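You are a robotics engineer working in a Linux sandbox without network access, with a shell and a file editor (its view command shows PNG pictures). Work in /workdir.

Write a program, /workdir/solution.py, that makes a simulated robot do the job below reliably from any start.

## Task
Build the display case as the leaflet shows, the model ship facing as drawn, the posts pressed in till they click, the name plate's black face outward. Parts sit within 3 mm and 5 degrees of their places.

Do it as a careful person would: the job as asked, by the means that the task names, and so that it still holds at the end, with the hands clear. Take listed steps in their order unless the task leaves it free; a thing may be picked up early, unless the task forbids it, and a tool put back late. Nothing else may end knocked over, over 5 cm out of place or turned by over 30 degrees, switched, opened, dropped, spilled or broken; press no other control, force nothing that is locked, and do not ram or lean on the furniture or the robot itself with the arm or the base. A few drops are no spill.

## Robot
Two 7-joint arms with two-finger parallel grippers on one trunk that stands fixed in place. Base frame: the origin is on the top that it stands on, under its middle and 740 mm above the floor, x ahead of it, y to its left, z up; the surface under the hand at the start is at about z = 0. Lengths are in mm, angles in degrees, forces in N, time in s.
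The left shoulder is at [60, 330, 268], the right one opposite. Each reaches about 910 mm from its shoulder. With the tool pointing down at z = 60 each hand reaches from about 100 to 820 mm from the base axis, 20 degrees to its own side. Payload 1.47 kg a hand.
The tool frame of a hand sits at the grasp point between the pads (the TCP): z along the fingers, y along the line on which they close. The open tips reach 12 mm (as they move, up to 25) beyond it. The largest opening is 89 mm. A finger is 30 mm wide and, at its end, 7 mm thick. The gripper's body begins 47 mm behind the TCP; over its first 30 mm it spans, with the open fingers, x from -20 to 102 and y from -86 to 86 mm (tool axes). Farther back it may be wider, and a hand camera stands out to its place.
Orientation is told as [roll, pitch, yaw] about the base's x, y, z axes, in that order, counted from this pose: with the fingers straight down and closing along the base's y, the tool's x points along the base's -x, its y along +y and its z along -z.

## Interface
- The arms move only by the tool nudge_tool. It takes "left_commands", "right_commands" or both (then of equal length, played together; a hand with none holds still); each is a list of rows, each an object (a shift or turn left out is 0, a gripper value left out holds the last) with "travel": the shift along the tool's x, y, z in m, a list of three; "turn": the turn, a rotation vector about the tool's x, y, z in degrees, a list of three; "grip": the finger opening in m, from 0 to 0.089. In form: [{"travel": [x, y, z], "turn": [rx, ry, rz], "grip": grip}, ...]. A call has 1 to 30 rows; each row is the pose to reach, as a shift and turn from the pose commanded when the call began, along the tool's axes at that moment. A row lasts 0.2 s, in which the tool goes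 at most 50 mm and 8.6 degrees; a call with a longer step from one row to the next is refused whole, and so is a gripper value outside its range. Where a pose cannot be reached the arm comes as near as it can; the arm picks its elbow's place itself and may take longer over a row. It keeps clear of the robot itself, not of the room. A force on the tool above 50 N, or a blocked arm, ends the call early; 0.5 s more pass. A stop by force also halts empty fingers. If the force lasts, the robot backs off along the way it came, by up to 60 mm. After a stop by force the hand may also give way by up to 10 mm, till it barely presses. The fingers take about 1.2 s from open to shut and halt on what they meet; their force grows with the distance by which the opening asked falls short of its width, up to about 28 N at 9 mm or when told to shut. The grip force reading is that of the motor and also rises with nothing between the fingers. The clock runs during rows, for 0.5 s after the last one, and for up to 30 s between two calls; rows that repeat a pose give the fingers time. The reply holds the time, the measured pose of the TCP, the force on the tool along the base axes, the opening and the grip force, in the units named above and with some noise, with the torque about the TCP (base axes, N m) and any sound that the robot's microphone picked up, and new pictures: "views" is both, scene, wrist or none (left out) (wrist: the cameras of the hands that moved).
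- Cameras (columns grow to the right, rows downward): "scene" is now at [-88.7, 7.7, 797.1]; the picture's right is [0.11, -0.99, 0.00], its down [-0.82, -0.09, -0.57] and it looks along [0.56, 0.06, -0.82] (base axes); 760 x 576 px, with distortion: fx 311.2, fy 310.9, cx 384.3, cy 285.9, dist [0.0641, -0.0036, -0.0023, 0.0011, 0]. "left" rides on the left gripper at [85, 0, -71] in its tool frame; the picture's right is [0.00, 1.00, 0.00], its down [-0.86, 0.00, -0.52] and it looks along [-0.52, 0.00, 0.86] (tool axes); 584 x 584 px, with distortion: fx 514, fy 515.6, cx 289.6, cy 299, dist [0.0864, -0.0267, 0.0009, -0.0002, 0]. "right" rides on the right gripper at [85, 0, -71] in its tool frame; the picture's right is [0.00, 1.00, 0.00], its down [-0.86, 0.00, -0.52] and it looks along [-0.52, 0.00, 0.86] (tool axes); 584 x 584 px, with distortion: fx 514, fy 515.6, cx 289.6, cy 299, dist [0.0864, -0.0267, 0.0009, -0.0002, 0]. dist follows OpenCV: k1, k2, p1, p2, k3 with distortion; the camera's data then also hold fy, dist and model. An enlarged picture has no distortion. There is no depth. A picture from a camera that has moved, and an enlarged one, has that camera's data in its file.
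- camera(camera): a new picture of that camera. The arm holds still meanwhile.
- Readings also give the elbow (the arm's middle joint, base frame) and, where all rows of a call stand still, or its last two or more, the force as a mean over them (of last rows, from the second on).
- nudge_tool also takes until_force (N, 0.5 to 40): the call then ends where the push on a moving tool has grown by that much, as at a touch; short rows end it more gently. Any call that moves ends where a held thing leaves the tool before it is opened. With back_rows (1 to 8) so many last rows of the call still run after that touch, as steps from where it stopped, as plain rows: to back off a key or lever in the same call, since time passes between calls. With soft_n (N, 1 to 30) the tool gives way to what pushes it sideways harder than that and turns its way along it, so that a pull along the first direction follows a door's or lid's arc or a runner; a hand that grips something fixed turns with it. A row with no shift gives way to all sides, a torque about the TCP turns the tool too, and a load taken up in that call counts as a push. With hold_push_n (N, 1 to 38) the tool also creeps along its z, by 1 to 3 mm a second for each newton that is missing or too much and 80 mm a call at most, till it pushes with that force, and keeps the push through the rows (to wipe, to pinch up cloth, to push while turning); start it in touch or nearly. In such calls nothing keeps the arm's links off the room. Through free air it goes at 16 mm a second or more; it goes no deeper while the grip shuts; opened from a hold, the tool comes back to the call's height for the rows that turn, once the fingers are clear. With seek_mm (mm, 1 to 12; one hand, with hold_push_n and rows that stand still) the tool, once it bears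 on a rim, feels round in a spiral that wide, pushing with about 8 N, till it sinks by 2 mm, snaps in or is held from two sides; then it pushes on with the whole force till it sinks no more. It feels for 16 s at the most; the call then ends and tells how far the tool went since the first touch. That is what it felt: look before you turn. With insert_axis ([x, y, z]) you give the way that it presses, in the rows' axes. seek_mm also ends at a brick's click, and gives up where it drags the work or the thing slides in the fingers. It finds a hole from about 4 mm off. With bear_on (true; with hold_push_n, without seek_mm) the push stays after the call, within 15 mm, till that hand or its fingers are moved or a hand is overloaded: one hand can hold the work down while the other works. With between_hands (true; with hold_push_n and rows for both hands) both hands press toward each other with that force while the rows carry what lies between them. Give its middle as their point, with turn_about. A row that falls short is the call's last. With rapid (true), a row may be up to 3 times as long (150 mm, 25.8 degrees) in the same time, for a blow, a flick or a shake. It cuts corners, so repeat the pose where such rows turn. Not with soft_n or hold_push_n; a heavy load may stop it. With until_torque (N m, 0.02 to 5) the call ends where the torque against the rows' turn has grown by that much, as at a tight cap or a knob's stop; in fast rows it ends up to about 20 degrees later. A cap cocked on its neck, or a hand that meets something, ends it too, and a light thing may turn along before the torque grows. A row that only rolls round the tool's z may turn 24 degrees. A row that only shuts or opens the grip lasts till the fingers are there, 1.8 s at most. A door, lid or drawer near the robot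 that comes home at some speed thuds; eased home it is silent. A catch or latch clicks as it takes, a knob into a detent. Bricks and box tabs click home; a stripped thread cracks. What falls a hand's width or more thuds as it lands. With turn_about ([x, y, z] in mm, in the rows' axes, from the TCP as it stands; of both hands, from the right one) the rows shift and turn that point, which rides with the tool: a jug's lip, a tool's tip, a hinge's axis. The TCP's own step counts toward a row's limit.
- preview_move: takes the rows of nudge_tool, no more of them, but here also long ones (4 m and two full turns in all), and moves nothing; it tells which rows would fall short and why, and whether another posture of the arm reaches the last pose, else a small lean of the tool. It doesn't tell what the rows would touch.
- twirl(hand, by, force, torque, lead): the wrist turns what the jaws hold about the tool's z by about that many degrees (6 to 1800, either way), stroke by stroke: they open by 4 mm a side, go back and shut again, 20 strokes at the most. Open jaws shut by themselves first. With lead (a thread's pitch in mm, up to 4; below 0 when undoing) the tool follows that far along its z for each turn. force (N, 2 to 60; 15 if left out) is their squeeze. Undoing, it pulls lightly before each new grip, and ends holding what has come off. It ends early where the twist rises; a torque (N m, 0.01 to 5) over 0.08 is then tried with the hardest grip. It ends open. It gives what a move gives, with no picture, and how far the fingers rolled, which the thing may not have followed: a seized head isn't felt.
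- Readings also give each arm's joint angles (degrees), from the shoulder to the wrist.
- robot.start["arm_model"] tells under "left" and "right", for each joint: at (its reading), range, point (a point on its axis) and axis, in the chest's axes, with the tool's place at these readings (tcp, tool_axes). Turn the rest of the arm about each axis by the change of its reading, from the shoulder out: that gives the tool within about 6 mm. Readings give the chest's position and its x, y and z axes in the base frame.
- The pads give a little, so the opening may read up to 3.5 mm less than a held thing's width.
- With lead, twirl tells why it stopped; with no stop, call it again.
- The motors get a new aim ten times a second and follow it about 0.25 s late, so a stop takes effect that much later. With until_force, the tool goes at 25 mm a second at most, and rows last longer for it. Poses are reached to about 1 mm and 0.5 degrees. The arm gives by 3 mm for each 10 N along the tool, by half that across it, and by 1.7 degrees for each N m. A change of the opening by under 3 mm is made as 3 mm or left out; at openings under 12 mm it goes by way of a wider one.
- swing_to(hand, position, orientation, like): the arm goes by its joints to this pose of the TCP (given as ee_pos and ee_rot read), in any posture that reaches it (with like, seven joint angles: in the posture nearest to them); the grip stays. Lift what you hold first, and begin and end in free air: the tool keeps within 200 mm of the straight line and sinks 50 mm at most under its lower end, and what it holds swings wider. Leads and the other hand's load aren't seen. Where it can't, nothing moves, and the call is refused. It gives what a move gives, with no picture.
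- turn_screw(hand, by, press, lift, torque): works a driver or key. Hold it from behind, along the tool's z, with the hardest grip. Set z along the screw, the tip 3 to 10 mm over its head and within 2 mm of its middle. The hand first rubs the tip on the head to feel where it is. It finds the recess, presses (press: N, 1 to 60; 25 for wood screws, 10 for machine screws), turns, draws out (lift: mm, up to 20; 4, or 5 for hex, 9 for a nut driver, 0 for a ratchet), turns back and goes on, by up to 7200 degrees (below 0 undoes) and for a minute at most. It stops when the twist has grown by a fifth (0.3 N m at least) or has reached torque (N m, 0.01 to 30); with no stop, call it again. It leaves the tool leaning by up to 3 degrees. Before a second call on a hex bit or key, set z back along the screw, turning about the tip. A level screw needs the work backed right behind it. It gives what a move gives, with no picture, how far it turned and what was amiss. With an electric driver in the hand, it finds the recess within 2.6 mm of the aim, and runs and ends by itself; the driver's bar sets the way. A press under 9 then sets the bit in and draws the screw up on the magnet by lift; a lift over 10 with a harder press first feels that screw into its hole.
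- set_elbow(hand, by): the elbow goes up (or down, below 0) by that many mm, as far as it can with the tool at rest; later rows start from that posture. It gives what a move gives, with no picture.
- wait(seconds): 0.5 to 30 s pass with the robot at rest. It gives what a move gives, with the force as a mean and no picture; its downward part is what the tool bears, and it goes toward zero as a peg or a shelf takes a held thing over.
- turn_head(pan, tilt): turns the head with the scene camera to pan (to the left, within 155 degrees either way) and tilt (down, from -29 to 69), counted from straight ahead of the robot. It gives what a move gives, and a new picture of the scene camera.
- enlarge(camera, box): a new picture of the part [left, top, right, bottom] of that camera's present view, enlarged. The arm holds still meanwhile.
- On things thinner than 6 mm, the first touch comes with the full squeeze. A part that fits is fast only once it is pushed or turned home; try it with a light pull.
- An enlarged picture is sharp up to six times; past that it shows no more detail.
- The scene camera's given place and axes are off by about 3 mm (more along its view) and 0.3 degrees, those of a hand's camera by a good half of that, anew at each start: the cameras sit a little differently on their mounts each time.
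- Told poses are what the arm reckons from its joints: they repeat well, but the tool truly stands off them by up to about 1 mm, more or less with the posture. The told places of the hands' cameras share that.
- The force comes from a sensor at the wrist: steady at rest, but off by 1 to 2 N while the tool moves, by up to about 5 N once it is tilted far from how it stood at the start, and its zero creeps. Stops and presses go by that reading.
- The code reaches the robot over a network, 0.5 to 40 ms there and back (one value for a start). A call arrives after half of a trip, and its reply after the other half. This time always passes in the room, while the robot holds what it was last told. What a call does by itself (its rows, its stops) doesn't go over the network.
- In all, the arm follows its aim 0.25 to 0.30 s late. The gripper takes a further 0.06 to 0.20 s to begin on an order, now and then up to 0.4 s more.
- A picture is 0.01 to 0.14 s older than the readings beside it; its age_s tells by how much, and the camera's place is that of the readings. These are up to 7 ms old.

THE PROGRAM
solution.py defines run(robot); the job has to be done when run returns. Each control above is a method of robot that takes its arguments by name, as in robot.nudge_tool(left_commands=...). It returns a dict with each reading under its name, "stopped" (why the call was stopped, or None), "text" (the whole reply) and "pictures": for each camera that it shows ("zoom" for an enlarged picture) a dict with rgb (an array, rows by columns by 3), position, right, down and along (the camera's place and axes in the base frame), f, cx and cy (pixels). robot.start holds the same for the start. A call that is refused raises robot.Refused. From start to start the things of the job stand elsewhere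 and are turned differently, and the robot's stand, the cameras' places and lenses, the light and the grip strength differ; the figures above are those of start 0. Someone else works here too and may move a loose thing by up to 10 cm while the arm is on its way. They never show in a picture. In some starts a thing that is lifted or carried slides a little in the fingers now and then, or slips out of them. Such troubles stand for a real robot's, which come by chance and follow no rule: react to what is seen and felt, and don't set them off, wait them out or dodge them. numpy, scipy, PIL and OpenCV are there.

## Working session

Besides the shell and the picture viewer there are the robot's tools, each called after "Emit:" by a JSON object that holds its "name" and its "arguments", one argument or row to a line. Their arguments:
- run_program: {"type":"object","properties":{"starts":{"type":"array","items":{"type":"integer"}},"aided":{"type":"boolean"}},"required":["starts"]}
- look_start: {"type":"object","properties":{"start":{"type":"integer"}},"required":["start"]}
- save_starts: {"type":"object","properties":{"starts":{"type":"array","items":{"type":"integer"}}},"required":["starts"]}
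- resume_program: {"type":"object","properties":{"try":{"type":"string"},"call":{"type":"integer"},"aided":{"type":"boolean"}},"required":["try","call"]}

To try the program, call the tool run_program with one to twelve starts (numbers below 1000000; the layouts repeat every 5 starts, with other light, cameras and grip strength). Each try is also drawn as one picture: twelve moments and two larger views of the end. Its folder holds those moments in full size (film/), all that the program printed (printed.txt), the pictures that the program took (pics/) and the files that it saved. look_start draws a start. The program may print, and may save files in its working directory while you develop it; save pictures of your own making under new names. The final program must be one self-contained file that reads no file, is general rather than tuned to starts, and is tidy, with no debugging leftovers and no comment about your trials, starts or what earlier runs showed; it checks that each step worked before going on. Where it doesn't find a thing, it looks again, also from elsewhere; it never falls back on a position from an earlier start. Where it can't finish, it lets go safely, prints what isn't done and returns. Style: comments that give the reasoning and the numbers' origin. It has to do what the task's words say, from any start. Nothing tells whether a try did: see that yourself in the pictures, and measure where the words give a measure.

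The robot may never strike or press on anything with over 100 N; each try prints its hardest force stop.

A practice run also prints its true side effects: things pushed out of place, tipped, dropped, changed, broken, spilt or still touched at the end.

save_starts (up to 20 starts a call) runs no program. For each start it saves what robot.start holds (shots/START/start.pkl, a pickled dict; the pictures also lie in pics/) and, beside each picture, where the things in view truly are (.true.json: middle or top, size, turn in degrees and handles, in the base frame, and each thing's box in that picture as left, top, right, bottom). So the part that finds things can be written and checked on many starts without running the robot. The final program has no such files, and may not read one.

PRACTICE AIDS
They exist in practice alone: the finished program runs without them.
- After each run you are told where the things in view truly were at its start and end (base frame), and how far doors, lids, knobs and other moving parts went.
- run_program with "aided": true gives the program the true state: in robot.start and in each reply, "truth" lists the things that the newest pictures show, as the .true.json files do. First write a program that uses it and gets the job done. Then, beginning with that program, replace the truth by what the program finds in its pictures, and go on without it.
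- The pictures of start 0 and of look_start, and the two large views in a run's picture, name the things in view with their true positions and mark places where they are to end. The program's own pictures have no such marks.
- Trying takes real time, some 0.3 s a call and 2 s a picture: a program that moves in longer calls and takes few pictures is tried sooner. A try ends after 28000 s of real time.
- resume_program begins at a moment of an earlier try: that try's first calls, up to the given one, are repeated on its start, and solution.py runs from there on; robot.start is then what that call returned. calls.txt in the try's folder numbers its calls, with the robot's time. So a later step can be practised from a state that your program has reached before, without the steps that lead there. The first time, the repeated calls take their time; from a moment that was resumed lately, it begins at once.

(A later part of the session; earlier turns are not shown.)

```bash
cd /workdir; cat dev/p6_rescue.py; cat dev/x4.py; cat dev/log.py dev/tail.py
```

```text
# ---------------------------------------------------------------- a part that has fallen

MEETING = np.array([500.0, 0, 380])     # where a part changes hands: in easy reach of both, and over the leaflet
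TINTED = ("narrow pane", "wide pane", "name plate")     # these are told from the racks' edges by their tint alone


@dataclasses.dataclass(eq=False)
class Hold:
    """A way of holding a part."""
    T: np.ndarray           # the tool's pose in the part's frame
    width: float
    final: bool = False     # the part can be seated like this
    play: float = 14.0      # of the open fingers; a fallen part is found to about 2 mm

    @property
    def opening(self):
        return min(self.width + self.play, 89)

    def boxes(self, T, margin=0.0):
        """What the hand takes up when the part is at T."""
        return set_at(T @ self.T, hand_boxes(self.width, self.opening), margin)


class Rescue:
    """Finds a fallen part, takes it up as it lies, and passes it on till a hand has it as its seat needs."""

    def __init__(self, job, part):
        self.job, self.part = job, part
        self.others = [thing for thing in job.stands + job.parts if thing is not part]
        self.finals = [Hold(T, part.width, True) for T in (*part.grasps, *part.spares)]
        self.holds = list(self.holds_by(15, 5))
        self.square = sorted((hold for hold in self.holds_by(90, 15) if self.contact(hold) > 50),
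                             key=self.contact, reverse=True)
        self.standing = self.obstacles((2, 2, 0.3))     # the hand keeps 2 mm off their sides, and may all but touch their tops

    def run(self):
        job, part = self.job, self.part
        for _ in range(10):
            if not job.held:
                self.find()
                if not part.lost:
                    return
                plan = self.plan()
                self.take_up(*plan) if plan else self.drag()
                continue
            route = self.route(job.arm, self.hold)
            if route is None:
                raise Hopeless(f"the {part.name} cannot be turned into a grip for its seat")
            if not route:
                part.seat, part.lost = self.seat_for(job.arm, self.hold), False
                return job.swing(job.arm, outlook(job.seated(part), job.plinth.T[:3, 3], HIGH))
            self.pass_on(route[0])
        raise Mishap(f"the {part.name} does not get into a grip for its seat")

    def other(self, arm):
        return self.job.arms[arm is self.job.arms[0]]

    def obstacles(self, margin):
        table = set_at(np.eye(4), [boxed(2000, 2000, -50, 0)], margin)
        return table + [box for thing in self.others for box in set_at(thing.T, thing.solids or [thing.body], margin)]

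    # -- finding it

    def look(self, arm):
        view = arm.look()
        view.blockers += [box for thing in self.others for box in set_at(thing.T, thing.solids, -1)]
        return view

    def look_round(self, spot):
        """Pictures of a spot from three sides, as far apart as the arm can reach."""
        arm, views = self.job.arm, []
        hands = [outlook(hand_down(0, 0, 0, yaw), spot, 260) for yaw in range(0, 360, 40)]
        hands = sorted((T for T in hands if arm.ease(T) > 5), key=lambda T: arm.posture(T)[6])
        for T in max(itertools.combinations(hands, 3), default=hands,
                     key=lambda trio: np.prod([gap(*pair)[1] for pair in itertools.combinations(trio, 2)])):
            with contextlib.suppress(Mishap):
                self.job.travel(T, 260)
                views.append(self.look(arm))
        return views

    def refit(self, views, T, spread=2.5):
        """The best fit within about spread mm of T, either way round, and its support."""
        part, found = self.part, []
        for axis in (None, *part.flips):
            start = T if axis is None else part.flipped(T, axis)
            seen = views if part.solids else [view.tinted for view in views]
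            fitted, support = hone(seen, start, part.outline, part.middle, np.r_[[spread] * 3, part.blur])
            if not part.solids:
                support = (support + glassiness(seen, fitted, part.outline, part.middle)) / 2
            label = np.sign(sum(label_shows(view, fitted) for view in views)) if part.name == "name plate" else 0
            found.append((support + 0.2 * label + 0.02 * (axis is None), fitted, support))
        return max(found, key=lambda f: f[0])[1:]

    def search(self, views, spot):
        """Fits of the part round a spot, as (pose, support); those on a part that is known are left out."""
        part = self.part
        known = [(thing.T, getattr(thing, "outline", thing.shape)) for thing in self.others]
        flows = [strange_edges(view, view.tinted.slopes(1.0) + view.slopes(1.0) * (part.name not in TINTED), known)
                 for view in views]
        attitudes = [turned((0, 0, yaw)) @ turned((0, by, 0)) @ turned((tilt, 0, 0))
                     for yaw in range(0, 360, 6) for tilt, by in part.tilts]
        found = [self.refit(views, T) for T in hunt(views, flows, part.outline, part.middle, attitudes, spot)]
        taken = [apply(thing.T, thing.middle) for thing in self.others if isinstance(thing, Part)]
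        return [(T, support) for T, support in found if np.linalg.norm(apply(T, part.middle) - taken, axis=1).min() > 10]

    def find(self):
        """Seek the part where it left the hand, back along its way, and then in a ring round that."""
        job, part = self.job, self.part
        fell, taken = (apply(T, part.middle) * (1, 1, 0) for T in (part.T, part.T if part.rest is None else part.rest))
        spots = [*np.linspace(fell, taken, int(np.linalg.norm(fell - taken) / 120 + 1.6)),
                 *(fell + turned((0, 0, yaw)) @ (150, 0, 0) for yaw in range(0, 360, 60))]
        rack, slot = part.home
        best = part.T, 0.0
        job.arm.grip(89)
        for spot in spots:
            views = self.look_round(spot)
            if len(views) < 2:
                continue
            found = self.search(views, spot)
            if rack and np.linalg.norm((rack.T @ slot)[:3, 3] - spot) < 110:
                # Often it drops back into its rack, where much of it is hidden; at first that counts in favour.
                T, support = self.refit(views, rack.T @ slot, spread=1.0)
                far, angle = gap(T @ pose(part.middle), rack.T @ slot @ pose(part.middle))
                if far < 4 and angle < 10 and support + 0.15 * (not part.tried) >= max([SURE, *(f[1] for f in found)]):
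                    part.holder, part.local, part.lost = rack, slot, False
                    return part.tried.append(part.T @ part.grasps[0])
            T, support = max(found, key=lambda f: f[1], default=best)
            if support > DOUBTFUL:      # pictures that have it in their middle confirm it or not
                best = max(best, self.refit(views + self.look_round(apply(T, part.middle)), T), key=lambda f: f[1])
            if best[1] > 0.6:
                break
        if best[1] < DOUBTFUL:
            raise Hopeless(f"the {part.name} is not to be found")
        part.local = self.levelled(best[0])

    def levelled(self, T):
        """A lying part that seems to slope by under 3 mm along an axis lies level there; pictures tell no finer."""
        part, up = self.part, T[2, :3]
        size = np.ptp(part.body, axis=0)
        if abs(up[2]) > 0.7:
            return T
        axes = Rotation.align_vectors([up], [up * ((np.abs(up) * size > 3) | (size < 10))])[0].as_matrix()
        return T @ pose(part.middle, axes) @ pose(-part.middle)

    # -- ways to hold it

    def holds_by(self, degrees, step):
        """Holds that close along the part's axes, coming in every so many degrees and every step mm."""
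        part = self.part
        size = np.ptp(part.body, axis=0)
        for axis, angle in itertools.product(part.across, range(0, 360, degrees)):
            y = np.eye(3)[axis]
            z = turned(y * angle) @ np.eye(3)[axis - 1]
            x = np.cross(y, z)
            half = np.abs(x) @ size / 2
            count = (half + 10) // step
            for aside in np.arange(-count, count + 1) * step:
                # The tips go 8 mm past the middle of what lies ahead, and 30 mm deep at most.
                ahead = part.middle + np.clip(aside, 1 - half, half - 1) * x
                enter, leave = np.sort((part.body - ahead) / (z + 1e-9), axis=0)
                tips = min((enter.max() + leave.min()) / 2 + 8, enter.max() + 30)
                T = pose(part.middle + aside * x + (tips - fingertip(size[axis])) * z, np.column_stack([x, y, z]))
                room = free_way(Hold(T, size[axis] + 1).boxes(np.eye(4)), [(np.eye(4), *part.body)], z)
                for roll in (0, 180):
                    yield Hold(backed(T, max(3 - room, 0)) @ upright(0, 0, 0, roll), size[axis])

    def contact(self, hold):
        """The area (mm2) in which a pad meets the part; its outermost 2 mm at each side do not count."""
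        x, z = np.meshgrid(np.arange(-12.75, 13, 0.5), fingertip(hold.width) - np.arange(0.25, 25, 0.5))
        points = apply(hold.T, np.stack([x, 0 * x, z], -1))
        return ((points > self.part.body[0]) & (points < self.part.body[1])).all(-1).sum() / 4

    @property
    def hold(self):
        """How the part is held now."""
        T = inv(self.part.local)
        return Hold(T, self.job.arm.pinch, any(far < 15 and angle < 8 for far, angle in (gap(T, f.T) for f in self.finals)))

    def seat_for(self, arm, hold):
        """The seat that the arm reaches best with this hold, or None."""
        def ease(seat):
            plinth = self.job.plinth.T
            T = plinth @ seat @ hold.T
            return min(map(arm.ease, (T, outlook(T, plinth[:3, 3], 225), outlook(T, plinth[:3, 3], HIGH))))

        seat = max(self.part.seats, key=ease)
        return seat if ease(seat) > 5 else None

    def meeting(self, giver, held, taken):
        """The part's pose for a change of hands, each coming from its own side; None if they would touch."""
        ours, theirs = held.boxes(np.eye(4), 2), taken.boxes(np.eye(4), 2)
        if free_way(ours, theirs, held.T[:3, 2]) < 0 or free_way(theirs, ours, taken.T[:3, 2]) < 0:
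            return None
        axes = Rotation.align_vectors([(0, giver.sign, 0)], [(taken.T - held.T)[:3, 2]])[0].as_matrix()
        poses = [pose(MEETING, turned((0, roll, 0)) @ axes) @ pose(-self.part.middle) for roll in range(5, 360, 30)]

        def ease(T):
            if lean_of(T @ held.T) > 91:
                return -1
            return min(giver.ease(T @ held.T), *(self.other(giver).ease(backed(T @ taken.T, by)) for by in (0, 80)))

        T = max(poses, key=ease)
        return T if ease(T) > 8 else None

    def route(self, arm, hold, changes=range(4)):
        """The fewest holds by which the hands can take over in turn till one can seat the part, or None."""
        for count in changes:
            if count == 0 and hold.final and self.seat_for(arm, hold) is not None:
                return []
            for taken in [] if count == 0 else self.finals if count == 1 else self.square:
                if self.meeting(arm, hold, taken) is not None:
                    rest = self.route(self.other(arm), taken, [count - 1])
                    if rest is not None:
                        return [taken, *rest]
        return None

    def grabs(self, T):
        """Ways to take the part as it lies at T, as (cost, hold, the tool's poses)."""
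        for hold in self.finals + self.holds:
            G = T @ hold.T
            if lean_of(G) < 65:
                short = max(-free_way(hold.boxes(T), self.standing, G[:3, 2]), 0)
                hold = Hold(backed(hold.T, short), hold.width, hold.final)
                area = 400 - 40 * short if hold.final else self.contact(hold)
                if area > 18:
                    yield 3000 / area, hold, [T @ hold.T]

    def scoops(self, T):
        """The like for a pane that lies flat: a finger goes under a raised edge and tips it up about the far one."""
        part = self.part
        for square, lean, depth in itertools.product(self.square, (60, 50, 40), (16, 10)):
            G, z = T @ square.T, square.T[:3, 2]
            if square.width > 5 or not 60 < lean_of(G) < 105:
                continue
            length = np.abs(z) @ np.ptp(part.body, axis=0)
            near = square.T[:3, 3] + z * ((part.middle - square.T[:3, 3]) @ z - length / 2)
            hold = Hold(pose(near + z * (depth - fingertip(square.width)), square.T[:3, :3]), square.width, play=24)
            near, far = apply(T, [near, near + z * length])
            turn = G[:3, 0] * np.sign(G[2, 1]) * (lean_of(G) - lean)
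            arc = [far + turned(turn * share) @ (near - far) for share in np.linspace(0, 1, 12)]
            G = pose(far, turned(turn)) @ pose(-far) @ T @ hold.T
            G = shifted(G, G[:3, 1] * np.sign(G[2, 1]) * (hold.play / 2 - 2.5))     # the edge 2.5 mm off the lower pad
            path = [shifted(G, edge - arc[-1]) for edge in arc]
            hand = set_at(path[0], hand_boxes(hold.opening, hold.opening))
            if free_way(hand, self.standing + [(T, *part.body)], G[:3, 2]) > 0:
                yield 400 - 4 * lean + 20000 / self.contact(hold), hold, path      # a steep pad would push it away

    def plan(self):
        """The arm, hold and poses to take the part up by, and whether the other hand will be needed; or None."""
        job, part, options = self.job, self.part, []
        for cost, hold, path in (*self.grabs(part.T), *self.scoops(part.T)):
            # The camera and the wrist are best kept over the trays or the plinth: the leaflet stands
            # somewhere beyond them, and within 330 mm of the base the robot's own body is near.
            ends = apply(path[0], [(100, 0, -80), (0, 0, -200)])[:, :2]
            out = np.linalg.norm(ends[:, None] - [thing.T[:2, 3] for thing in job.stands], axis=2).min(1)
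            inward = np.maximum(330 - np.linalg.norm(ends, axis=1), 0)
            tried = sum(far < 12 and angle < 20 for far, angle in (gap(path[0], T) for T in part.tried))
            cost += lean_of(path[0]) + (out / 10 + inward).sum() + 60 * tried
            options += [(cost + 20 * (arm is not job.arm), arm, hold, path) for arm in job.arms]
        least, best = np.inf, None
        for cost, arm, hold, path in sorted(options, key=lambda option: option[0]):
            poses = path[0], path[-1], at_height(path[-1], HIGH), at_height(backed(path[0], 60), HIGH)
            if cost < least and all(arm.ease(T) > 5 for T in poses):
                route = self.route(arm, hold, [count for count in range(3) if cost + 40 * count < least])
                if route is not None:
                    least, best = cost + 40 * len(route), (arm, hold, path, bool(route))
        return best

    def way_out(self):
        """The shortest free shift along the part's level edges after which it can be taken."""
        part = self.part
        ways = [side * way * (1, 1, 0) for way in part.T[:3, :3].T if abs(way[2]) < 0.3 for side in (1, -1)]
        for far, way in itertools.product((25, 45, 65), ways):
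            T = shifted(part.T, far * way)
            if free_way(set_at(part.T, [part.body], -1), self.obstacles((0, 0, -2)), way, start=0) > far + 2:
                if any(cost < 70 for cost, _, _ in self.grabs(T)) or any(self.scoops(T)):
                    return far * way
        raise Hopeless(f"the {part.name} lies where the fingers cannot get hold of it")

    # -- handling it

    def approach(self, arm, G):
        """Come down to 60 mm before G, and then along the fingers to 5 mm before it, feeling the way."""
        self.job.swing(arm, at_height(backed(G, 60), HIGH))
        if arm.touch(backed(G, 60), 6, step=10) or arm.touch(backed(G, 5), 6):
            raise Mishap(f"the hand met something on the way to the {self.part.name}")

    def take_up(self, arm, hold, path, both):
        job, part, G = self.job, self.part, path[0]
        if both and not self.other(arm).calibrated:
            job.take_turn(self.other(arm))
        job.take_turn(arm)
        part.tried.append(G)
        arm.grip(hold.opening)
        self.approach(arm, G)
        # A flat part offers 3 mm to take it by. Then the fingertips feel for what it lies on, and
        # rise from there by as much as they will swing forward in closing.
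        swing = fingertip(hold.width) - fingertip(hold.opening)
        feel = not hold.final and self.contact(hold) < 150
        if arm.touch(backed(G, -swing - 2 if feel else 0), 4, step=1.5):
            arm.line(backed(arm.aim, swing + 0.4))
        if path[1:] and arm.rows(path[1:], until_force=8):
            raise Mishap(f"the {part.name} is caught")
        job.close_on(part, arm, path[-1], hold.T, hold.width)
        arm.line(shifted(arm.aim, 30 * UP), step=8)
        arm.line(at_height(arm.aim, HIGH), step=25)

    def drag(self):
        """Slide a part that is hemmed in to where it can be taken, under the shut fingertips."""
        arm, part, shift = self.job.arm, self.part, self.way_out()
        yaw = np.degrees(np.arctan2(shift[1], shift[0]))
        hands = [hand_down(*apply(part.T, part.middle) + UP * fingertip(0), yaw + turn) for turn in (0, 180)]
        G = max(hands, key=lambda H: min(arm.ease(H), arm.ease(shifted(H, shift))))
        arm.grip(0)
        self.approach(arm, backed(G, 10))
        if arm.touch(backed(G, -3), 3, step=2):
            arm.rows(arm.along_line(shifted(arm.aim, shift), np.linspace(0, 1, 20)), hold_push_n=4)
            part.local = shifted(part.T, shift)
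        arm.line(backed(arm.T, 60), step=15)

    def pass_on(self, taken):
        """The other hand looks at the part and takes it over, unless it is not held as was thought."""
        job, part = self.job, self.part
        giver, taker, held = job.arm, self.other(job.arm), self.hold
        T = self.meeting(giver, held, taken)
        job.swing(giver, T @ held.T)
        taker.grip(89)
        views = []
        # Turned for the grasp, the camera sees a pane edge-on; a quarter turn shows it a face.
        hands = [backed(T @ taken.T, 80) @ upright(0, 0, 0, roll) for roll in (-90, 0, 90)]
        try:
            for hand in sorted((H for H in hands if taker.ease(H) > 3), key=lambda H: taker.posture(H)[6]):
                job.swing(taker, hand)
                views.append(self.look(taker))
                views[-1].blockers += set_at(giver.T, hand_boxes(held.width, held.width))
            T, support = max((self.refit(views, part.T, spread) for spread in (1.5, 6)), key=lambda f: f[1])
            if support > DOUBTFUL:
                part.local = inv(giver.T) @ T
            if self.meeting(giver, self.hold, taken) is None or gap(held.T, self.hold.T)[1] > 20:
                return job.park(taker)
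            G = part.T @ taken.T
            taker.grip(taken.opening)
            job.swing(taker, backed(G, 80))
            if taker.touch(G, 6) and gap(taker.T, G)[0] > 3:
                raise Mishap(f"the {taker.side} hand met something on the way to the {part.name}")
            job.close_on(part, taker, G, taken.T, taken.width)
        except Mishap:
            job.withdraw(taker, taken.opening)
            raise
        job.withdraw(giver, held.opening)


def run(robot):
    job = Builder(robot)
    try:
        job.build()
    except (Mishap, robot.Refused) as mishap:
        print("Stopped:", mishap)
        job.give_up()
        print("Not done:", ", ".join(part.name for part in job.parts if not (part.placed and part.down)))

# ---- experiment: drop parts on purpose in the course of the job
def _x4(WHICH, SD=2.5):
    pick=Builder.pick; st={}
    def p2(self,part,grasp):
        pick(self,part,grasp)
        if 'rng' not in st:
            st['rng']=np.random.default_rng(int(self.robot.start['pictures']['scene']['rgb'].sum()%99991)); st['todo']=WHICH(st['rng'])
        i=self.parts.index(part); rng=st['rng']
        if i in st['todo']:
            st['todo'].remove(i); arm=self.arm; h=rng.uniform(20,110)
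            arm.go(shifted(arm.aim,np.r_[rng.normal(0,SD,2),h])); arm.grip(min(part.width+8,85)); arm.go(shifted(arm.aim,30*UP)); arm.grip(0)
            raise Mishap('dropped on purpose from %.0f'%h)
    Builder.pick=p2
    fi=Builder.fit_in
    def f2(self,part):
        try: fi(self,part)
        except Hopeless as m: print('HOPELESS',m); self.robot.note('hopeless',m); self.give_up()
    Builder.fit_in=f2


import pickle, time
class Spy:
    """development wrapper: logs every call"""
    def __init__(s, r): s.r=r; s.start=r.start; s.Refused=r.Refused; s.n=0; s.tag=''; s.f=open('log.txt','w'); s.last=r.start
    def __getattr__(s, k):
        fn=getattr(s.r,k)
        def call(**kw):
            s.n+=1
            d=fn(**kw); s.last=d
            h=kw.get('hand') or ('left' if 'left_commands' in kw else 'right' if 'right_commands' in kw else kw.get('camera'))
            if h in('left','right'): s.h=h
            h=getattr(s,'h','left')
            o={a:b for a,b in kw.items() if not a.endswith('commands') and a not in('like','position','orientation')}
            rows=kw.get(h+'_commands')
            ex=''
            if rows: ex=' n=%d %s g=%s'%(len(rows),np.round(np.array(rows[-1]['travel'])*1000,1).tolist(),rows[-1].get('grip'))
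            known=('t:','left_','right_','chest','head pan')
            extra=[l for l in d['text'].split('\n') if not l.startswith(known+("stops so far","stopped in")) and "joints allow" not in l and l!="taken" and 'times; it has' not in l]
            if h+'_ee_pos' in d:
                s.f.write('%d t=%.1f %s %s %s%s | p=%s r=%s F=%s M=%s w=%s gf=%s q=%s %s %s\n'%(s.n,d['t'],k[:5],h[0],o or '',ex,d[h+'_ee_pos'],d[h+'_ee_rot'],d[h+'_contact_force'],d[h+'_torque'],d[h+'_grip_width'],d[h+'_grip_force'],[int(x) for x in d[h+'_joint angles']],d['stopped'] or '',extra or ''))
            else: s.f.write('%d %s %s %s\n'%(s.n,k,o,extra or ''))
            s.f.flush()
            return d
        return call
    def note(s,*a): s.tag=str(a[0]); s.f.write('# '+' '.join(str(x) for x in a)+'\n'); s.f.flush()
def save(name, pic, **kw):
    p={k:v for k,v in pic.items() if k!='rgb'}; p.update(kw)
    pickle.dump(p, open(name+'.pk','wb')); cv2.imwrite(name+'.png', pic['rgb'][:,:,::-1])
def true(d, name):
    return [upright(t['centre'][0],t['centre'][1],t['foot_top_z'][0],t['yaw']) for t in d['truth'] if t['name']==name]
def six(T): return np.round(np.r_[T[:3,3],turn_of(T)],2).tolist()

# ======== development logging, not part of the final program
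def _dev():
    import functools
    S={}
    def note(*a): S['r'].note(*a)
    def rem(*a): S['r'].f.write('#  '+' '.join(str(x) for x in a)+'\n')
    def wrapm(cls,name,before=None,after=None):
        if not hasattr(cls,name): return
        fn=getattr(cls,name)
        def w(self,*a,**k):
            if before: before(self,*a,**k)
            r=fn(self,*a,**k)
            if after: after(r,self,*a,**k)
            return r
        setattr(cls,name,w)
    B=Builder
    for n in ('pick','carry','insert','press_home','inspect','recover','survey'):
        wrapm(B,n,lambda s,p,*a,n=n,**k: note(n+' '+p.name))
    wrapm(B,'calibrate',lambda s: note('cal'),lambda r,s: rem('caled',six(inv(MOUNT)@s.arm.mount),six(s.plinth.T)))
    def looked(v,A):
        R=S['r']; save('v%03d'%R.n,list(R.last['pictures'].values())[0],T=A.T,w=A.width,cam=v.T,truth=R.last.get('truth'),tag=R.tag,
                       world={p.name+str(i):p.T for i,p in enumerate([S['b'].plinth,S['b'].post_tray,S['b'].pane_tray,*S['b'].parts])})
    wrapm(Arm,'look',None,looked)
    def scened(v,s,*a,**k): R=S['r']; save('s%03d'%R.n,list(R.last['pictures'].values())[0],truth=R.last.get('truth'),tag=R.tag)
    wrapm(B,'scene',None,scened)
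    wrapm(B,'search',None,lambda r,s,t,*a: rem('SEARCH',t.name,np.round(np.array(six(r[0][0]))[[0,1,5]]).tolist(),' '.join('%.2f/%.2f'%x[1:] for x in r)))
    def settled(r,s,t,v,T,span=20):
        if __import__('sys')._getframe(2).f_code.co_name!='search': rem('settle',t.name,np.round(np.array(six(inv(T)@r[0]))[[0,1,2,5]],1).tolist(),'%.2f'%r[1])
    wrapm(B,'settle',None,settled)
    def fb(s,p,v): S['H']=p.local; S['fits']=[]
    def fa(r,s,p,v):
        if p.shape: rem('follow',p.name,np.round(p.local[:3,3]-S['H'][:3,3],1).tolist(),np.round(turn_of(p.local@inv(S['H'])),1).tolist(),'%.2f'%S['fits'][0],'best %.2f'%max(S['fits']))
    wrapm(B,'follow',fb,fa)
    global fit
    f0=fit
    def f1(*a,**k):
        r=f0(*a,**k); S.setdefault('fits',[]).append(r[1]); import sys; c=sys._getframe(1).f_code.co_name
        if c in('still_there','pick','inspect','calibrate','refine'): rem('fit',c,np.round(six(inv(a[1])@r[0]),1).tolist(),'%.2f'%r[1])
        return r
    fit=f1
    wrapm(B,'insert',None,lambda r,s,p: rem('short %.1f'%(s.arm.z-s.seated(p)[2,3])))
    wrapm(B,'__init__',None,lambda r,s,*a: S.__setitem__('b',s))
    wrapm(B,'recover',lambda s,p,*a,**k: rem('MISHAP',__import__('sys').exc_info()[1]))
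    R=Rescue; r1=lambda v: np.round(v,1).tolist()
    def where(p,T=None):
        T=p.T if T is None else T
        return 'mid %s z %s'%(r1(apply(T,p.middle)),np.round(T[:3,2],2).tolist())
    def truth(p):
        nm={'ship':'model ship','post':'corner post','lid':'case lid'}.get(p.name,p.name); ts=[t for t in S['r'].last.get('truth') or [] if t['name']==nm]
        if not ts: return ''
        t=min(ts,key=lambda t:np.linalg.norm(t['centre']-apply(p.T,p.middle))); return 'TRUE %s tilt %s'%(t['centre'],t['tilt'])
    wrapm(R,'find',lambda s: note('find '+s.part.name),lambda r,s: rem('FOUND',s.part.name,'home' if not s.part.lost else '',where(s.part),truth(s.part)))
    wrapm(R,'search',None,lambda r,s,*a: rem('hunt',*['%.2f %s;'%(f[1],where(s.part,f[0])) for f in sorted(r,key=lambda f:-f[1])[:2]]))
    def refitted(r,s,v,T,spread=2.5):
        if spread!=2.5 or len(v)>3: rem('refit',len(v),spread,r1(six(inv(T)@r[0])),'%.2f'%r[1])
    wrapm(R,'refit',None,refitted)
    hs=lambda s,h: 'w%g %s at %s z %s x %s area %d'%(h.width,'final' if h.final else '',r1(h.T[:3,3]),np.round(h.T[:3,2],2).tolist(),np.round(h.T[:3,0],2).tolist(),s.contact(h))
    wrapm(R,'plan',None,lambda r,s: r and rem('PLAN',r[0].side,'lean %.0f'%lean_of(r[2][0]),hs(s,r[1]),'scoop' if len(r[2])>1 else '',r[3]))
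    wrapm(R,'take_up',lambda s,*a: note('take_up '+s.part.name)); wrapm(R,'drag',lambda s,*a: note('drag '+s.part.name))
    wrapm(R,'pass_on',lambda s,h: (note('pass_on '+s.part.name),rem('TO',hs(s,h))),lambda r,s,h: rem('passed',where(s.part),truth(s.part)))
    wrapm(B,'give_up',lambda s: (rem('MISHAP',__import__('sys').exc_info()[1]),note('give_up')))
    global run
    r0=run
    def run(robot):
        S['r']=Spy(robot); t=time.process_time(); r0(S['r']); rem('cpu %.0f'%(time.process_time()-t))
_dev()
```

```bash
cd /workdir; cat dev/p3_see.py
```

```text
# ---------------------------------------------------------------- fitting edges to pictures

class View:
    """A picture with its camera."""

    def __init__(self, picture):
        axes = np.array([picture["right"], picture["down"], picture["along"]], float).T
        self.T = pose(picture["position"], Rotation.from_matrix(axes).as_matrix())
        self.f = np.array([picture["f"], picture.get("fy") or picture["f"]])
        self.centre = np.array([picture["cx"], picture["cy"]])
        self.dist = picture.get("dist")
        self.doubt = 5.0        # mm by which the camera may stand off its told place, along its view
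        self.blockers = []      # boxes in the base frame that hide what lies behind
        self.rgb = cv2.GaussianBlur(np.asarray(picture["rgb"], np.float32), (0, 0), 0.6)

    @property
    def eye(self):
        return self.T[:3, 3]

    def pixels(self, points, T=None):
        p = apply(inv(self.T if T is None else T), points)
        depth = np.maximum(p[..., 2], 1.0)
        x, y = np.clip(p[..., 0] / depth, -2, 2), np.clip(p[..., 1] / depth, -2, 2)
        if self.dist is not None:
            k1, k2, p1, p2 = self.dist[:4]
            r = x * x + y * y
            s = 1 + k1 * r + k2 * r * r
            x, y = (x * s + 2 * p1 * x * y + p2 * (r + 2 * x * x),
                    y * s + p1 * (r + 2 * y * y) + 2 * p2 * x * y)
        return np.stack([x, y], -1) * self.f + self.centre

    def shows(self, points, margin=4, blockers=()):
        """Which points lie in the picture, with nothing known in front of them."""
        uv = self.pixels(points)
        seen = ((uv >= margin) & (uv <= np.array(self.rgb.shape[1::-1]) - 1 - margin)).all(-1)
        rays = np.reshape(points - self.eye, (-1, 3)).T
        for T, *corners in [*self.blockers, *blockers]:
            a, b = (np.array(corners) - (self.eye - T[:3, 3]) @ T[:3, :3])[..., None] / (T[:3, :3].T @ rays + 1e-9)
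            enter, leave = np.minimum(a, b).max(0), np.maximum(a, b).min(0)
            seen &= ~((enter < leave) & (enter < 1) & (leave > 0)).reshape(seen.shape)
        return seen

    def slopes(self, blur):
        """The picture's edges as vectors of twice their angle, so that light-dark equals dark-light."""
        level = cv2.GaussianBlur(np.log(self.rgb + 20), (0, 0), blur)
        dx, dy = (cv2.Sobel(level, -1, *d) / 8 for d in ((1, 0), (0, 1)))
        return np.dstack([(dx * dx - dy * dy).mean(2), (2 * dx * dy).mean(2)])

    def flow(self):
        """The slopes, with strong and faint edges counting nearly alike."""
        flow = self.slopes(0.7)
        size = np.linalg.norm(flow, axis=2, keepdims=True) + 1e-12
        return flow / size * np.sqrt(size) / (np.sqrt(size) + 3 * FAINT)

    def tinted(self):
        """The view without its brightness and with its tints six times as strong.

        Shadows and the racks' edges fade from it, and a clear pane stands out."""
        view = copy.copy(self)
        view.__dict__.pop("flow", None)
        level = cv2.GaussianBlur(np.log(self.rgb + 20), (0, 0), 1.0)
        view.rgb = 500 * np.exp(6 * (level - level.mean(2, keepdims=True)))
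        return view

    def sample(self, uv, picture=None):
        grid = np.asarray(uv, np.float32).reshape(len(uv), -1, 2)
        values = cv2.remap(self.rgb if picture is None else picture, grid[..., 0], grid[..., 1], cv2.INTER_LINEAR,
                           borderMode=cv2.BORDER_REPLICATE)
        return values.reshape(np.shape(uv)[:-1] + (-1,))

    def colour(self, points):
        """Median colour at those of the points that show; None if hardly any do."""
        points = np.asarray(points, float)
        seen = self.shows(points)
        if seen.mean() < 0.3:
            return None
        return np.median(self.sample(self.pixels(points[seen])), axis=0)


def ring(points):
    return [(np.array(a, float), np.array(b, float)) for a, b in zip(points, [*points[1:], points[0]])]


def frame_edges(x, y, half_x, half_y, z):
    return ring([(x + sx * half_x, y + sy * half_y, z) for sx, sy in ((-1, -1), (1, -1), (1, 1), (-1, 1))])


def box_edges(low, high, eye, outline_only=False):
    """The edges of a box that face the eye (given in the box's frame)."""
    bounds, edges = np.array([low, high], float), []
    facing = np.array([eye < bounds[0], eye > bounds[1]])
    for k, i, j in ((0, 1, 2), (1, 2, 0), (2, 0, 1)):
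        for si in (0, 1):
            for sj in (0, 1):
                faces = int(facing[si, i]) + int(facing[sj, j])
                if faces == 1 or (faces == 2 and not outline_only):
                    ends = bounds.copy()
                    ends[:, i], ends[:, j] = bounds[si, i], bounds[sj, j]
                    edges.append((ends[0], ends[1]))
    return edges


def edge_points(view, T, shape, spacing=5.0):
    """Points along the shape's visible edges, some pixels apart, with the edges' directions.

    An edge gets 16 points at most, or a few long ones that lie on a wrong line would outvote the
    short ones that show it."""
    edges, solids = shape(apply(inv(T), view.eye))
    edges = np.reshape(edges, (-1, 2, 3))
    lengths = np.linalg.norm(np.diff(view.pixels(apply(T, edges)), axis=1), axis=(1, 2))
    counts = np.minimum(lengths / spacing, 16).astype(int)
    a, b = np.repeat(edges, counts, axis=0).swapaxes(0, 1)
    points = a + (b - a) * np.array([(i + 1) / (n + 1) for n in counts for i in range(n)])[:, None]
    along = (b - a) / np.linalg.norm(b - a, axis=1, keepdims=True)
    # A solid is shrunk by 0.4 mm, or it would hide its own edges.
    own = [(T, np.array(low) + 0.4, np.array(high) - 0.4) for low, high in solids]
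    seen = view.shows(apply(T, points), blockers=own)
    return points[seen], along[seen]


def projected(view, T, points, along):
    """The points' pixels, with the picture's directions along and across their edges."""
    uv = view.pixels(apply(T, points))
    tangent = view.pixels(apply(T, points + 0.5 * along)) - uv
    tangent /= np.linalg.norm(tangent, axis=1, keepdims=True) + 1e-9
    return uv, tangent, tangent[:, ::-1] * (1, -1)


def edge_match(view, T, points, along, reach):
    """For each model point the best picture edge across it: pixel, normal and strength."""
    uv, tangent, normal = projected(view, T, points, along)
    steps = np.arange(-np.ceil(reach) - 1.5, np.ceil(reach) + 1.6, 0.5)
    grid = (uv[:, None, None] + steps[None, :, None, None] * normal[:, None, None]
            + np.arange(-2, 3)[None, None, :, None] * tangent[:, None, None])
    profile = view.sample(grid).mean(2)
    # Relative to the brightness an edge is equally strong in any light; 20 tames grain in the dark.
    profile /= profile.mean(1, keepdims=True) + 20
    slope = np.sqrt(((profile[:, 3:] - profile[:, :-3]) ** 2).mean(-1)) / 1.5
    steps = (steps[3:] + steps[:-3]) / 2
    peak = (slope[:, 1:-1] >= slope[:, :-2]) & (slope[:, 1:-1] > slope[:, 2:])
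    worth = peak * np.sqrt(slope[:, 1:-1]) * np.exp(-0.5 * (steps[1:-1] / reach) ** 2)
    k, i = worth.argmax(1) + 1, np.arange(len(uv))
    left, top, right = slope[i, k - 1], slope[i, k], slope[i, k + 1]
    across = steps[k] + 0.25 * (right - left) / np.maximum(2 * top - left - right, 1e-6) * peak.any(1)
    return uv + across[:, None] * normal, normal, top * peak.any(1)


FAINT = 0.012       # least slope of an edge (share of the brightness per pixel); grain stays under it


def fit(views, T, shape, freedom, reaches=(5, 3, 2, 1.5), pivot=np.eye(4), lens=(0,) * 6, trust=0.0):
    """Shift and turn T till the shape's edges lie on those in the pictures.

    freedom and lens are the expected sizes of the six corrections to the thing (in the frame
    pivot, which is given in the thing's) and to the camera's mount; reaches are the pixels to
    search in each round. Gives the pose, its support from 0 to 1, and the mount's correction.
    trust is the support that counts for a way of shifting of which the pictures show nothing."""
    sigma = np.array([*freedom, *lens], float)
    free, x = np.flatnonzero(sigma), np.zeros(12)

    def placed(x):
        return T @ pivot @ offset(x[:6]) @ inv(pivot)

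    def misses(x):
        return np.concatenate([
            ((view.pixels(apply(placed(x), points), view.T @ offset(x[6:])) - uv) * normal).sum(1)
            for view, points, uv, normal, _ in matches])

    for reach in reaches:
        matches = []
        for view in views:
            moved = copy.copy(view)
            moved.T = view.T @ offset(x[6:])
            points, along = edge_points(moved, placed(x), shape)
            if len(points):
                matches.append((view, points, *edge_match(moved, placed(x), points, along, reach)))
        if sum(len(m[1]) for m in matches) < 12:
            return T, trust, np.eye(4)
        strength = np.concatenate([m[4] for m in matches])
        miss = misses(x)
        J = np.array([(misses(x + 0.01 * np.eye(12)[k]) - miss) / 0.01 for k in free]).T
        step = np.zeros(len(free))
        for scale in np.array([1.0, 0.6, 0.35, 0.25, 0.25]) * reach:
            # Neighbouring points err alike, so each counts as if good to 1.5 px only.
            weight = np.minimum(strength / (4 * FAINT), 1) / (1 + ((miss + J @ step) / scale) ** 2) / 1.5 ** 2
            step = -np.linalg.solve(J.T @ (J * weight[:, None]) + np.diag(sigma[free] ** -2.0),
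                                    J.T @ (weight * miss) + x[free] / sigma[free] ** 2)
        x[free] += step
    # The support is the share of points borne out, taken for the way of shifting that has least:
    # a thing that was pushed lengthwise still has its long edges in place.
    near = max(0.9, 0.25 * views[0].f[0] / np.linalg.norm(placed(x)[:3, 3] - views[0].eye))    # pixels, or 0.25 mm
    borne = (np.abs(miss + J @ step) < near) * np.clip((strength - FAINT) / (2 * FAINT), 0, 1)
    ways = J[:, :2] / (np.linalg.norm(J[:, :2], axis=1, keepdims=True) + 1e-9)
    shares = np.linalg.solve(ways.T @ ways + 2 * np.eye(2), ways.T @ (ways * borne[:, None]) + 2 * trust * np.eye(2))
    return placed(x), np.linalg.eigvals(shares).real.min(), offset(x[6:])


def likeness(view, T, shape, shifts=np.zeros((1, 3))):
    """For each shift of T, how well (0 to 1) the picture's edges run along the shape's."""
    points, along = edge_points(view, T, shape, spacing=4.0)
    if not len(points):
        return np.zeros(len(shifts))
    nx, ny = projected(view, T, points, along)[2].T
    flow = view.sample(view.pixels(apply(T, points) + shifts[:, None]), view.flow)
    return np.maximum(flow[..., 0] * (nx * nx - ny * ny) + flow[..., 1] * 2 * nx * ny, 0).mean(1)


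def sweep(view, poses, shape, ways, count=4):
    """The likeliest places of the shape: any of the poses, shifted by up to both ways (vectors, mm) to and fro."""
    step = 1.5 * np.linalg.norm(poses[0][:3, 3] - view.eye) / view.f[0]      # an edge is some 3 pixels wide
    shares = [np.linspace(-1, 1, 2 * int(np.ceil(np.linalg.norm(way) / step)) + 1) for way in ways]
    shifts = np.stack(np.meshgrid(*shares), -1).reshape(-1, 2) @ np.array(ways, float)
    scores = np.array([likeness(view, T, shape, shifts) for T in poses])
    best = []
    for _ in range(count):
        i, j = np.unravel_index(scores.argmax(), scores.shape)
        best.append(shifted(poses[i], shifts[j]))
        scores[:, np.linalg.norm(shifts - shifts[j], axis=1) < 2.5 * step] = -1
    return best


def rectangles(view, half_x, half_y, z, middle, radius, count=4):
    """Likely poses (foot at height 0) of a level rectangle at height z, within radius of middle.

    The picture is redrawn as seen from above; for each turn the edges along the four sides of
    the rectangle are summed at all places at once."""
    span = radius + np.hypot(half_x, half_y)
    cell = max(span / 250, min(half_y / 8, 2.0))
    n = int(span / cell)
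    steps = np.arange(-n, n + 1) * cell
    x, y = np.meshgrid(steps, steps)
    points = np.stack([x + middle[0], y + middle[1], np.full_like(x, z)], -1)
    shown = cv2.erode(view.shows(points).astype(np.float32), np.ones((3, 3)))
    plan = cv2.GaussianBlur(np.log(view.sample(view.pixels(points)) + 20), (0, 0), 0.8)
    found = []
    for yaw in np.arange(0, 90, 2.5):
        M = cv2.getRotationMatrix2D((n, n), float(yaw), 1)
        known, level = (cv2.warpAffine(a, M, x.shape) for a in (shown, plan))
        dx, dy = (np.sqrt(cv2.transform(cv2.Sobel(level, -1, *d) ** 2, np.ones((1, 3)) / 3)) / 8
                  for d in ((1, 0), (0, 1)))
        # Edges count up to a slope of 0.05 a cell, so that a long faint one outweighs a short bright one.
        across_x = cv2.dilate(np.clip((dx - dy) / 0.05, 0, 1) * known, np.ones((1, 3)))
        across_y = cv2.dilate(np.clip((dy - dx) / 0.05, 0, 1) * known, np.ones((3, 1)))
        for a, b, quarter in ((half_x, half_y, 0), (half_y, half_x, 90)):
            a, b = round(a / cell), round(b / cell)

            def round_the_sides(of_x, of_y):
                of_x, of_y = cv2.blur(of_x, (1, 2 * b + 1)), cv2.blur(of_y, (2 * a + 1, 1))
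                return (np.roll(of_x, a, 1) + np.roll(of_x, -a, 1) + np.roll(of_y, b, 0) + np.roll(of_y, -b, 0))

            score = round_the_sides(across_x, across_y) / (round_the_sides(known, known) + 1)
            score[np.hypot(x, y) > radius] = 0
            for _ in range(2):
                i, j = np.unravel_index(score.argmax(), score.shape)
                place = turned((0, 0, yaw))[:2, :2] @ (steps[j], steps[i]) + middle[:2]
                found.append((score[i, j], upright(*place, 0, yaw + quarter)))
                score[max(i - b // 2, 0):i + b // 2, max(j - b // 2, 0):j + b // 2] = 0
    best = []
    for score, T in sorted(found, key=lambda f: -f[0]):
        if score > 0 and len(best) < count and all(
                gap(T, B)[0] > 5 * cell or abs(wrap(yaw_of(T) - yaw_of(B), 180)) > 9 for B in best):
            best.append(T)
    return best


def strange_edges(view, slopes, known):
    """The slopes as unit vectors, at 0.4 of that where they run along an edge of a known (pose, shape)."""
    flow = cv2.GaussianBlur(slopes, (0, 0), 1.0)
    flow /= np.linalg.norm(flow, axis=2, keepdims=True) + 2 * FAINT ** 2
    expected = np.zeros_like(flow)
    for T, shape in known:
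        for a, b in shape(apply(inv(T), view.eye))[0]:
            uv = view.pixels(apply(T, np.linspace(a, b, 6)))
            angle = 2 * np.arctan2(*(uv[-1] - uv[0])[::-1])
            cv2.polylines(expected, [np.int32(uv.round())], False, (-np.cos(angle), -np.sin(angle)), 5)
    return cv2.GaussianBlur(flow * (1 - 0.6 * np.maximum((flow * expected).sum(2, keepdims=True), 0)), (0, 0), 1.3)


def edge_field(views, flows, points):
    """For each point in space a matrix M: d M d tells how well the pictures show an edge of direction d there."""
    def outer(a, b):
        return np.float32(a[..., :, None] * b[..., None, :]).reshape(*a.shape[:-1], 9)

    field, seen = 0, 1.0
    for view, flow in zip(views, flows):
        ray = points - view.eye
        down = np.cross(ray, view.T[:3, 0])
        right = np.cross(down, ray)
        down, right = (way / np.linalg.norm(way, axis=-1, keepdims=True) for way in (down, right))
        shown = view.shows(points)[..., None]
        flow = view.sample(view.pixels(points), flow) * shown
        field = field + flow[..., :1] * (outer(down, down) - outer(right, right)) - 2 * flow[..., 1:] * outer(right, down)
        seen = seen + shown
    return np.float32(field / seen)


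def hunt(views, flows, shape, middle, attitudes, around, radius=105.0, count=25):
    """Likely poses of a shape that lies in one of the attitudes, with its middle within radius of around.

    Space is cut into cells of 3 mm. For each attitude the field is summed along the shape's edges,
    at all places at once that have its lowest point up to 27 mm over the table."""
    cell, levels, pad = 3.0, 10, 30
    n = int(radius / cell)
    steps = np.arange(-n - pad, n + pad + 1) * cell
    z, x, y = np.meshgrid(np.arange(levels + 2 * pad) * cell, steps + around[0], steps + around[1], indexing="ij")
    grid = np.stack([x, y, z], -1)
    field = np.array([edge_field(views, flows, layer) for layer in grid])
    best = np.zeros((levels + pad, 2 * n + 1, 2 * n + 1), np.float32)
    which = np.zeros(best.shape, int)
    for k, R in enumerate(attitudes):
        cells = {}      # by the direction of the edge that runs through them
        for view in views:
            for a, b in (np.array(shape(R.T @ (view.eye - around) + middle)[0]) - middle) @ R.T / cell:
                length = np.linalg.norm(b - a)
                shares = np.linspace(0, 1, 2 * int(np.clip(length / 2, 1, 10)) + 1)[1::2, None]
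                way = tuple((np.outer(b - a, b - a).ravel() / length ** 2).round(2))
                cells.setdefault(way, set()).update(map(tuple, np.int32((a + (b - a) * shares).round()).tolist()))
        heights = [h for group in cells.values() for _, _, h in group]
        low, score = -min(heights), 0
        for way, group in cells.items():
            along = np.tensordot(field[:levels + low + max(heights)], np.float32(way), 1)
            total = sum(along[low + h:, pad + i:, pad + j:][:levels, :2 * n + 1, :2 * n + 1] for i, j, h in group)
            # A geometric mean, so that edges of all directions must be there, not just a long line.
            score = score + np.log(np.maximum(total / len(group), 0) + 0.02) * len(group) ** 0.5
        score = np.exp(score / sum(len(group) ** 0.5 for group in cells.values()))
        which[low:low + levels][score > best[low:low + levels]] = k
        best[low:low + levels] = np.maximum(best[low:low + levels], score)
    best *= 1 - 0.3 * np.hypot(*np.meshgrid(steps[pad:-pad], steps[pad:-pad])) / radius     # in doubt, the nearer one
    found = []
    for _ in range(count):
        h, i, j = np.unravel_index(best.argmax(), best.shape)
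        found.append(pose(grid[h, pad + i, pad + j], attitudes[which[h, i, j]]) @ pose(-middle))
        best[max(h - 2, 0):h + 3, max(i - 2, 0):i + 3, max(j - 2, 0):j + 3] = 0
    return found


def hone(views, T, shape, middle, spread):
    """A fit that is free in all six ways, from a pose that may be off by spread (mm and degrees).

    fit alone would take a neighbouring edge for the right one. So random poses are tried first,
    in rounds that narrow down, on pictures that get sharper."""
    random = np.random.default_rng(0)
    for scale in 0.7 ** np.arange(6):
        tries = random.normal(size=(400, 6)) * spread * scale
        axes = T[:3, :3] @ turned(tries[:, 3:])
        score = np.zeros(len(tries))
        for view in views:
            points, along = edge_points(view, T, shape)
            if len(points):
                nx, ny = projected(view, T, points, along)[2].T
                uv = view.pixels((points - middle) @ axes.swapaxes(1, 2) + apply(T, middle) + tries[:, None, :3])
                flow = view.sample(uv, cv2.GaussianBlur(view.flow, (0, 0), 2.5 * scale))
                score += (flow[..., 0] * (nx * nx - ny * ny) + flow[..., 1] * 2 * nx * ny).sum(1)
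        step = tries[np.argsort(-score)[:4]].mean(0)
        T = pose(apply(T, middle) + step[:3], T[:3, :3] @ turned(step[3:])) @ pose(-middle)
    return fit(views, T, shape, (2, 2, 2, 3, 3, 3), (3, 2, 1.5), inv(T) @ pose(apply(T, middle)))[:2]


def glassiness(views, T, shape, middle):
    """The share of the outline where tinted views are as much bluer within as a clear pane makes them.

    That is by about 0.3; a green tray on the table differs by 1.6."""
    steps = [0.0]
    for view in views:
        points, along = edge_points(view, T, shape)
        if len(points):
            uv, _, normal = projected(view, T, points, along)
            inward = 2.5 * normal * np.sign(((view.pixels(apply(T, middle)) - uv) * normal).sum(1, keepdims=True))
            steps += list(np.log(view.sample(uv + inward) / view.sample(uv - inward)) @ (-1, 0, 1))
    return np.mean(np.abs(np.array(steps) - 0.45) < 0.35)
```

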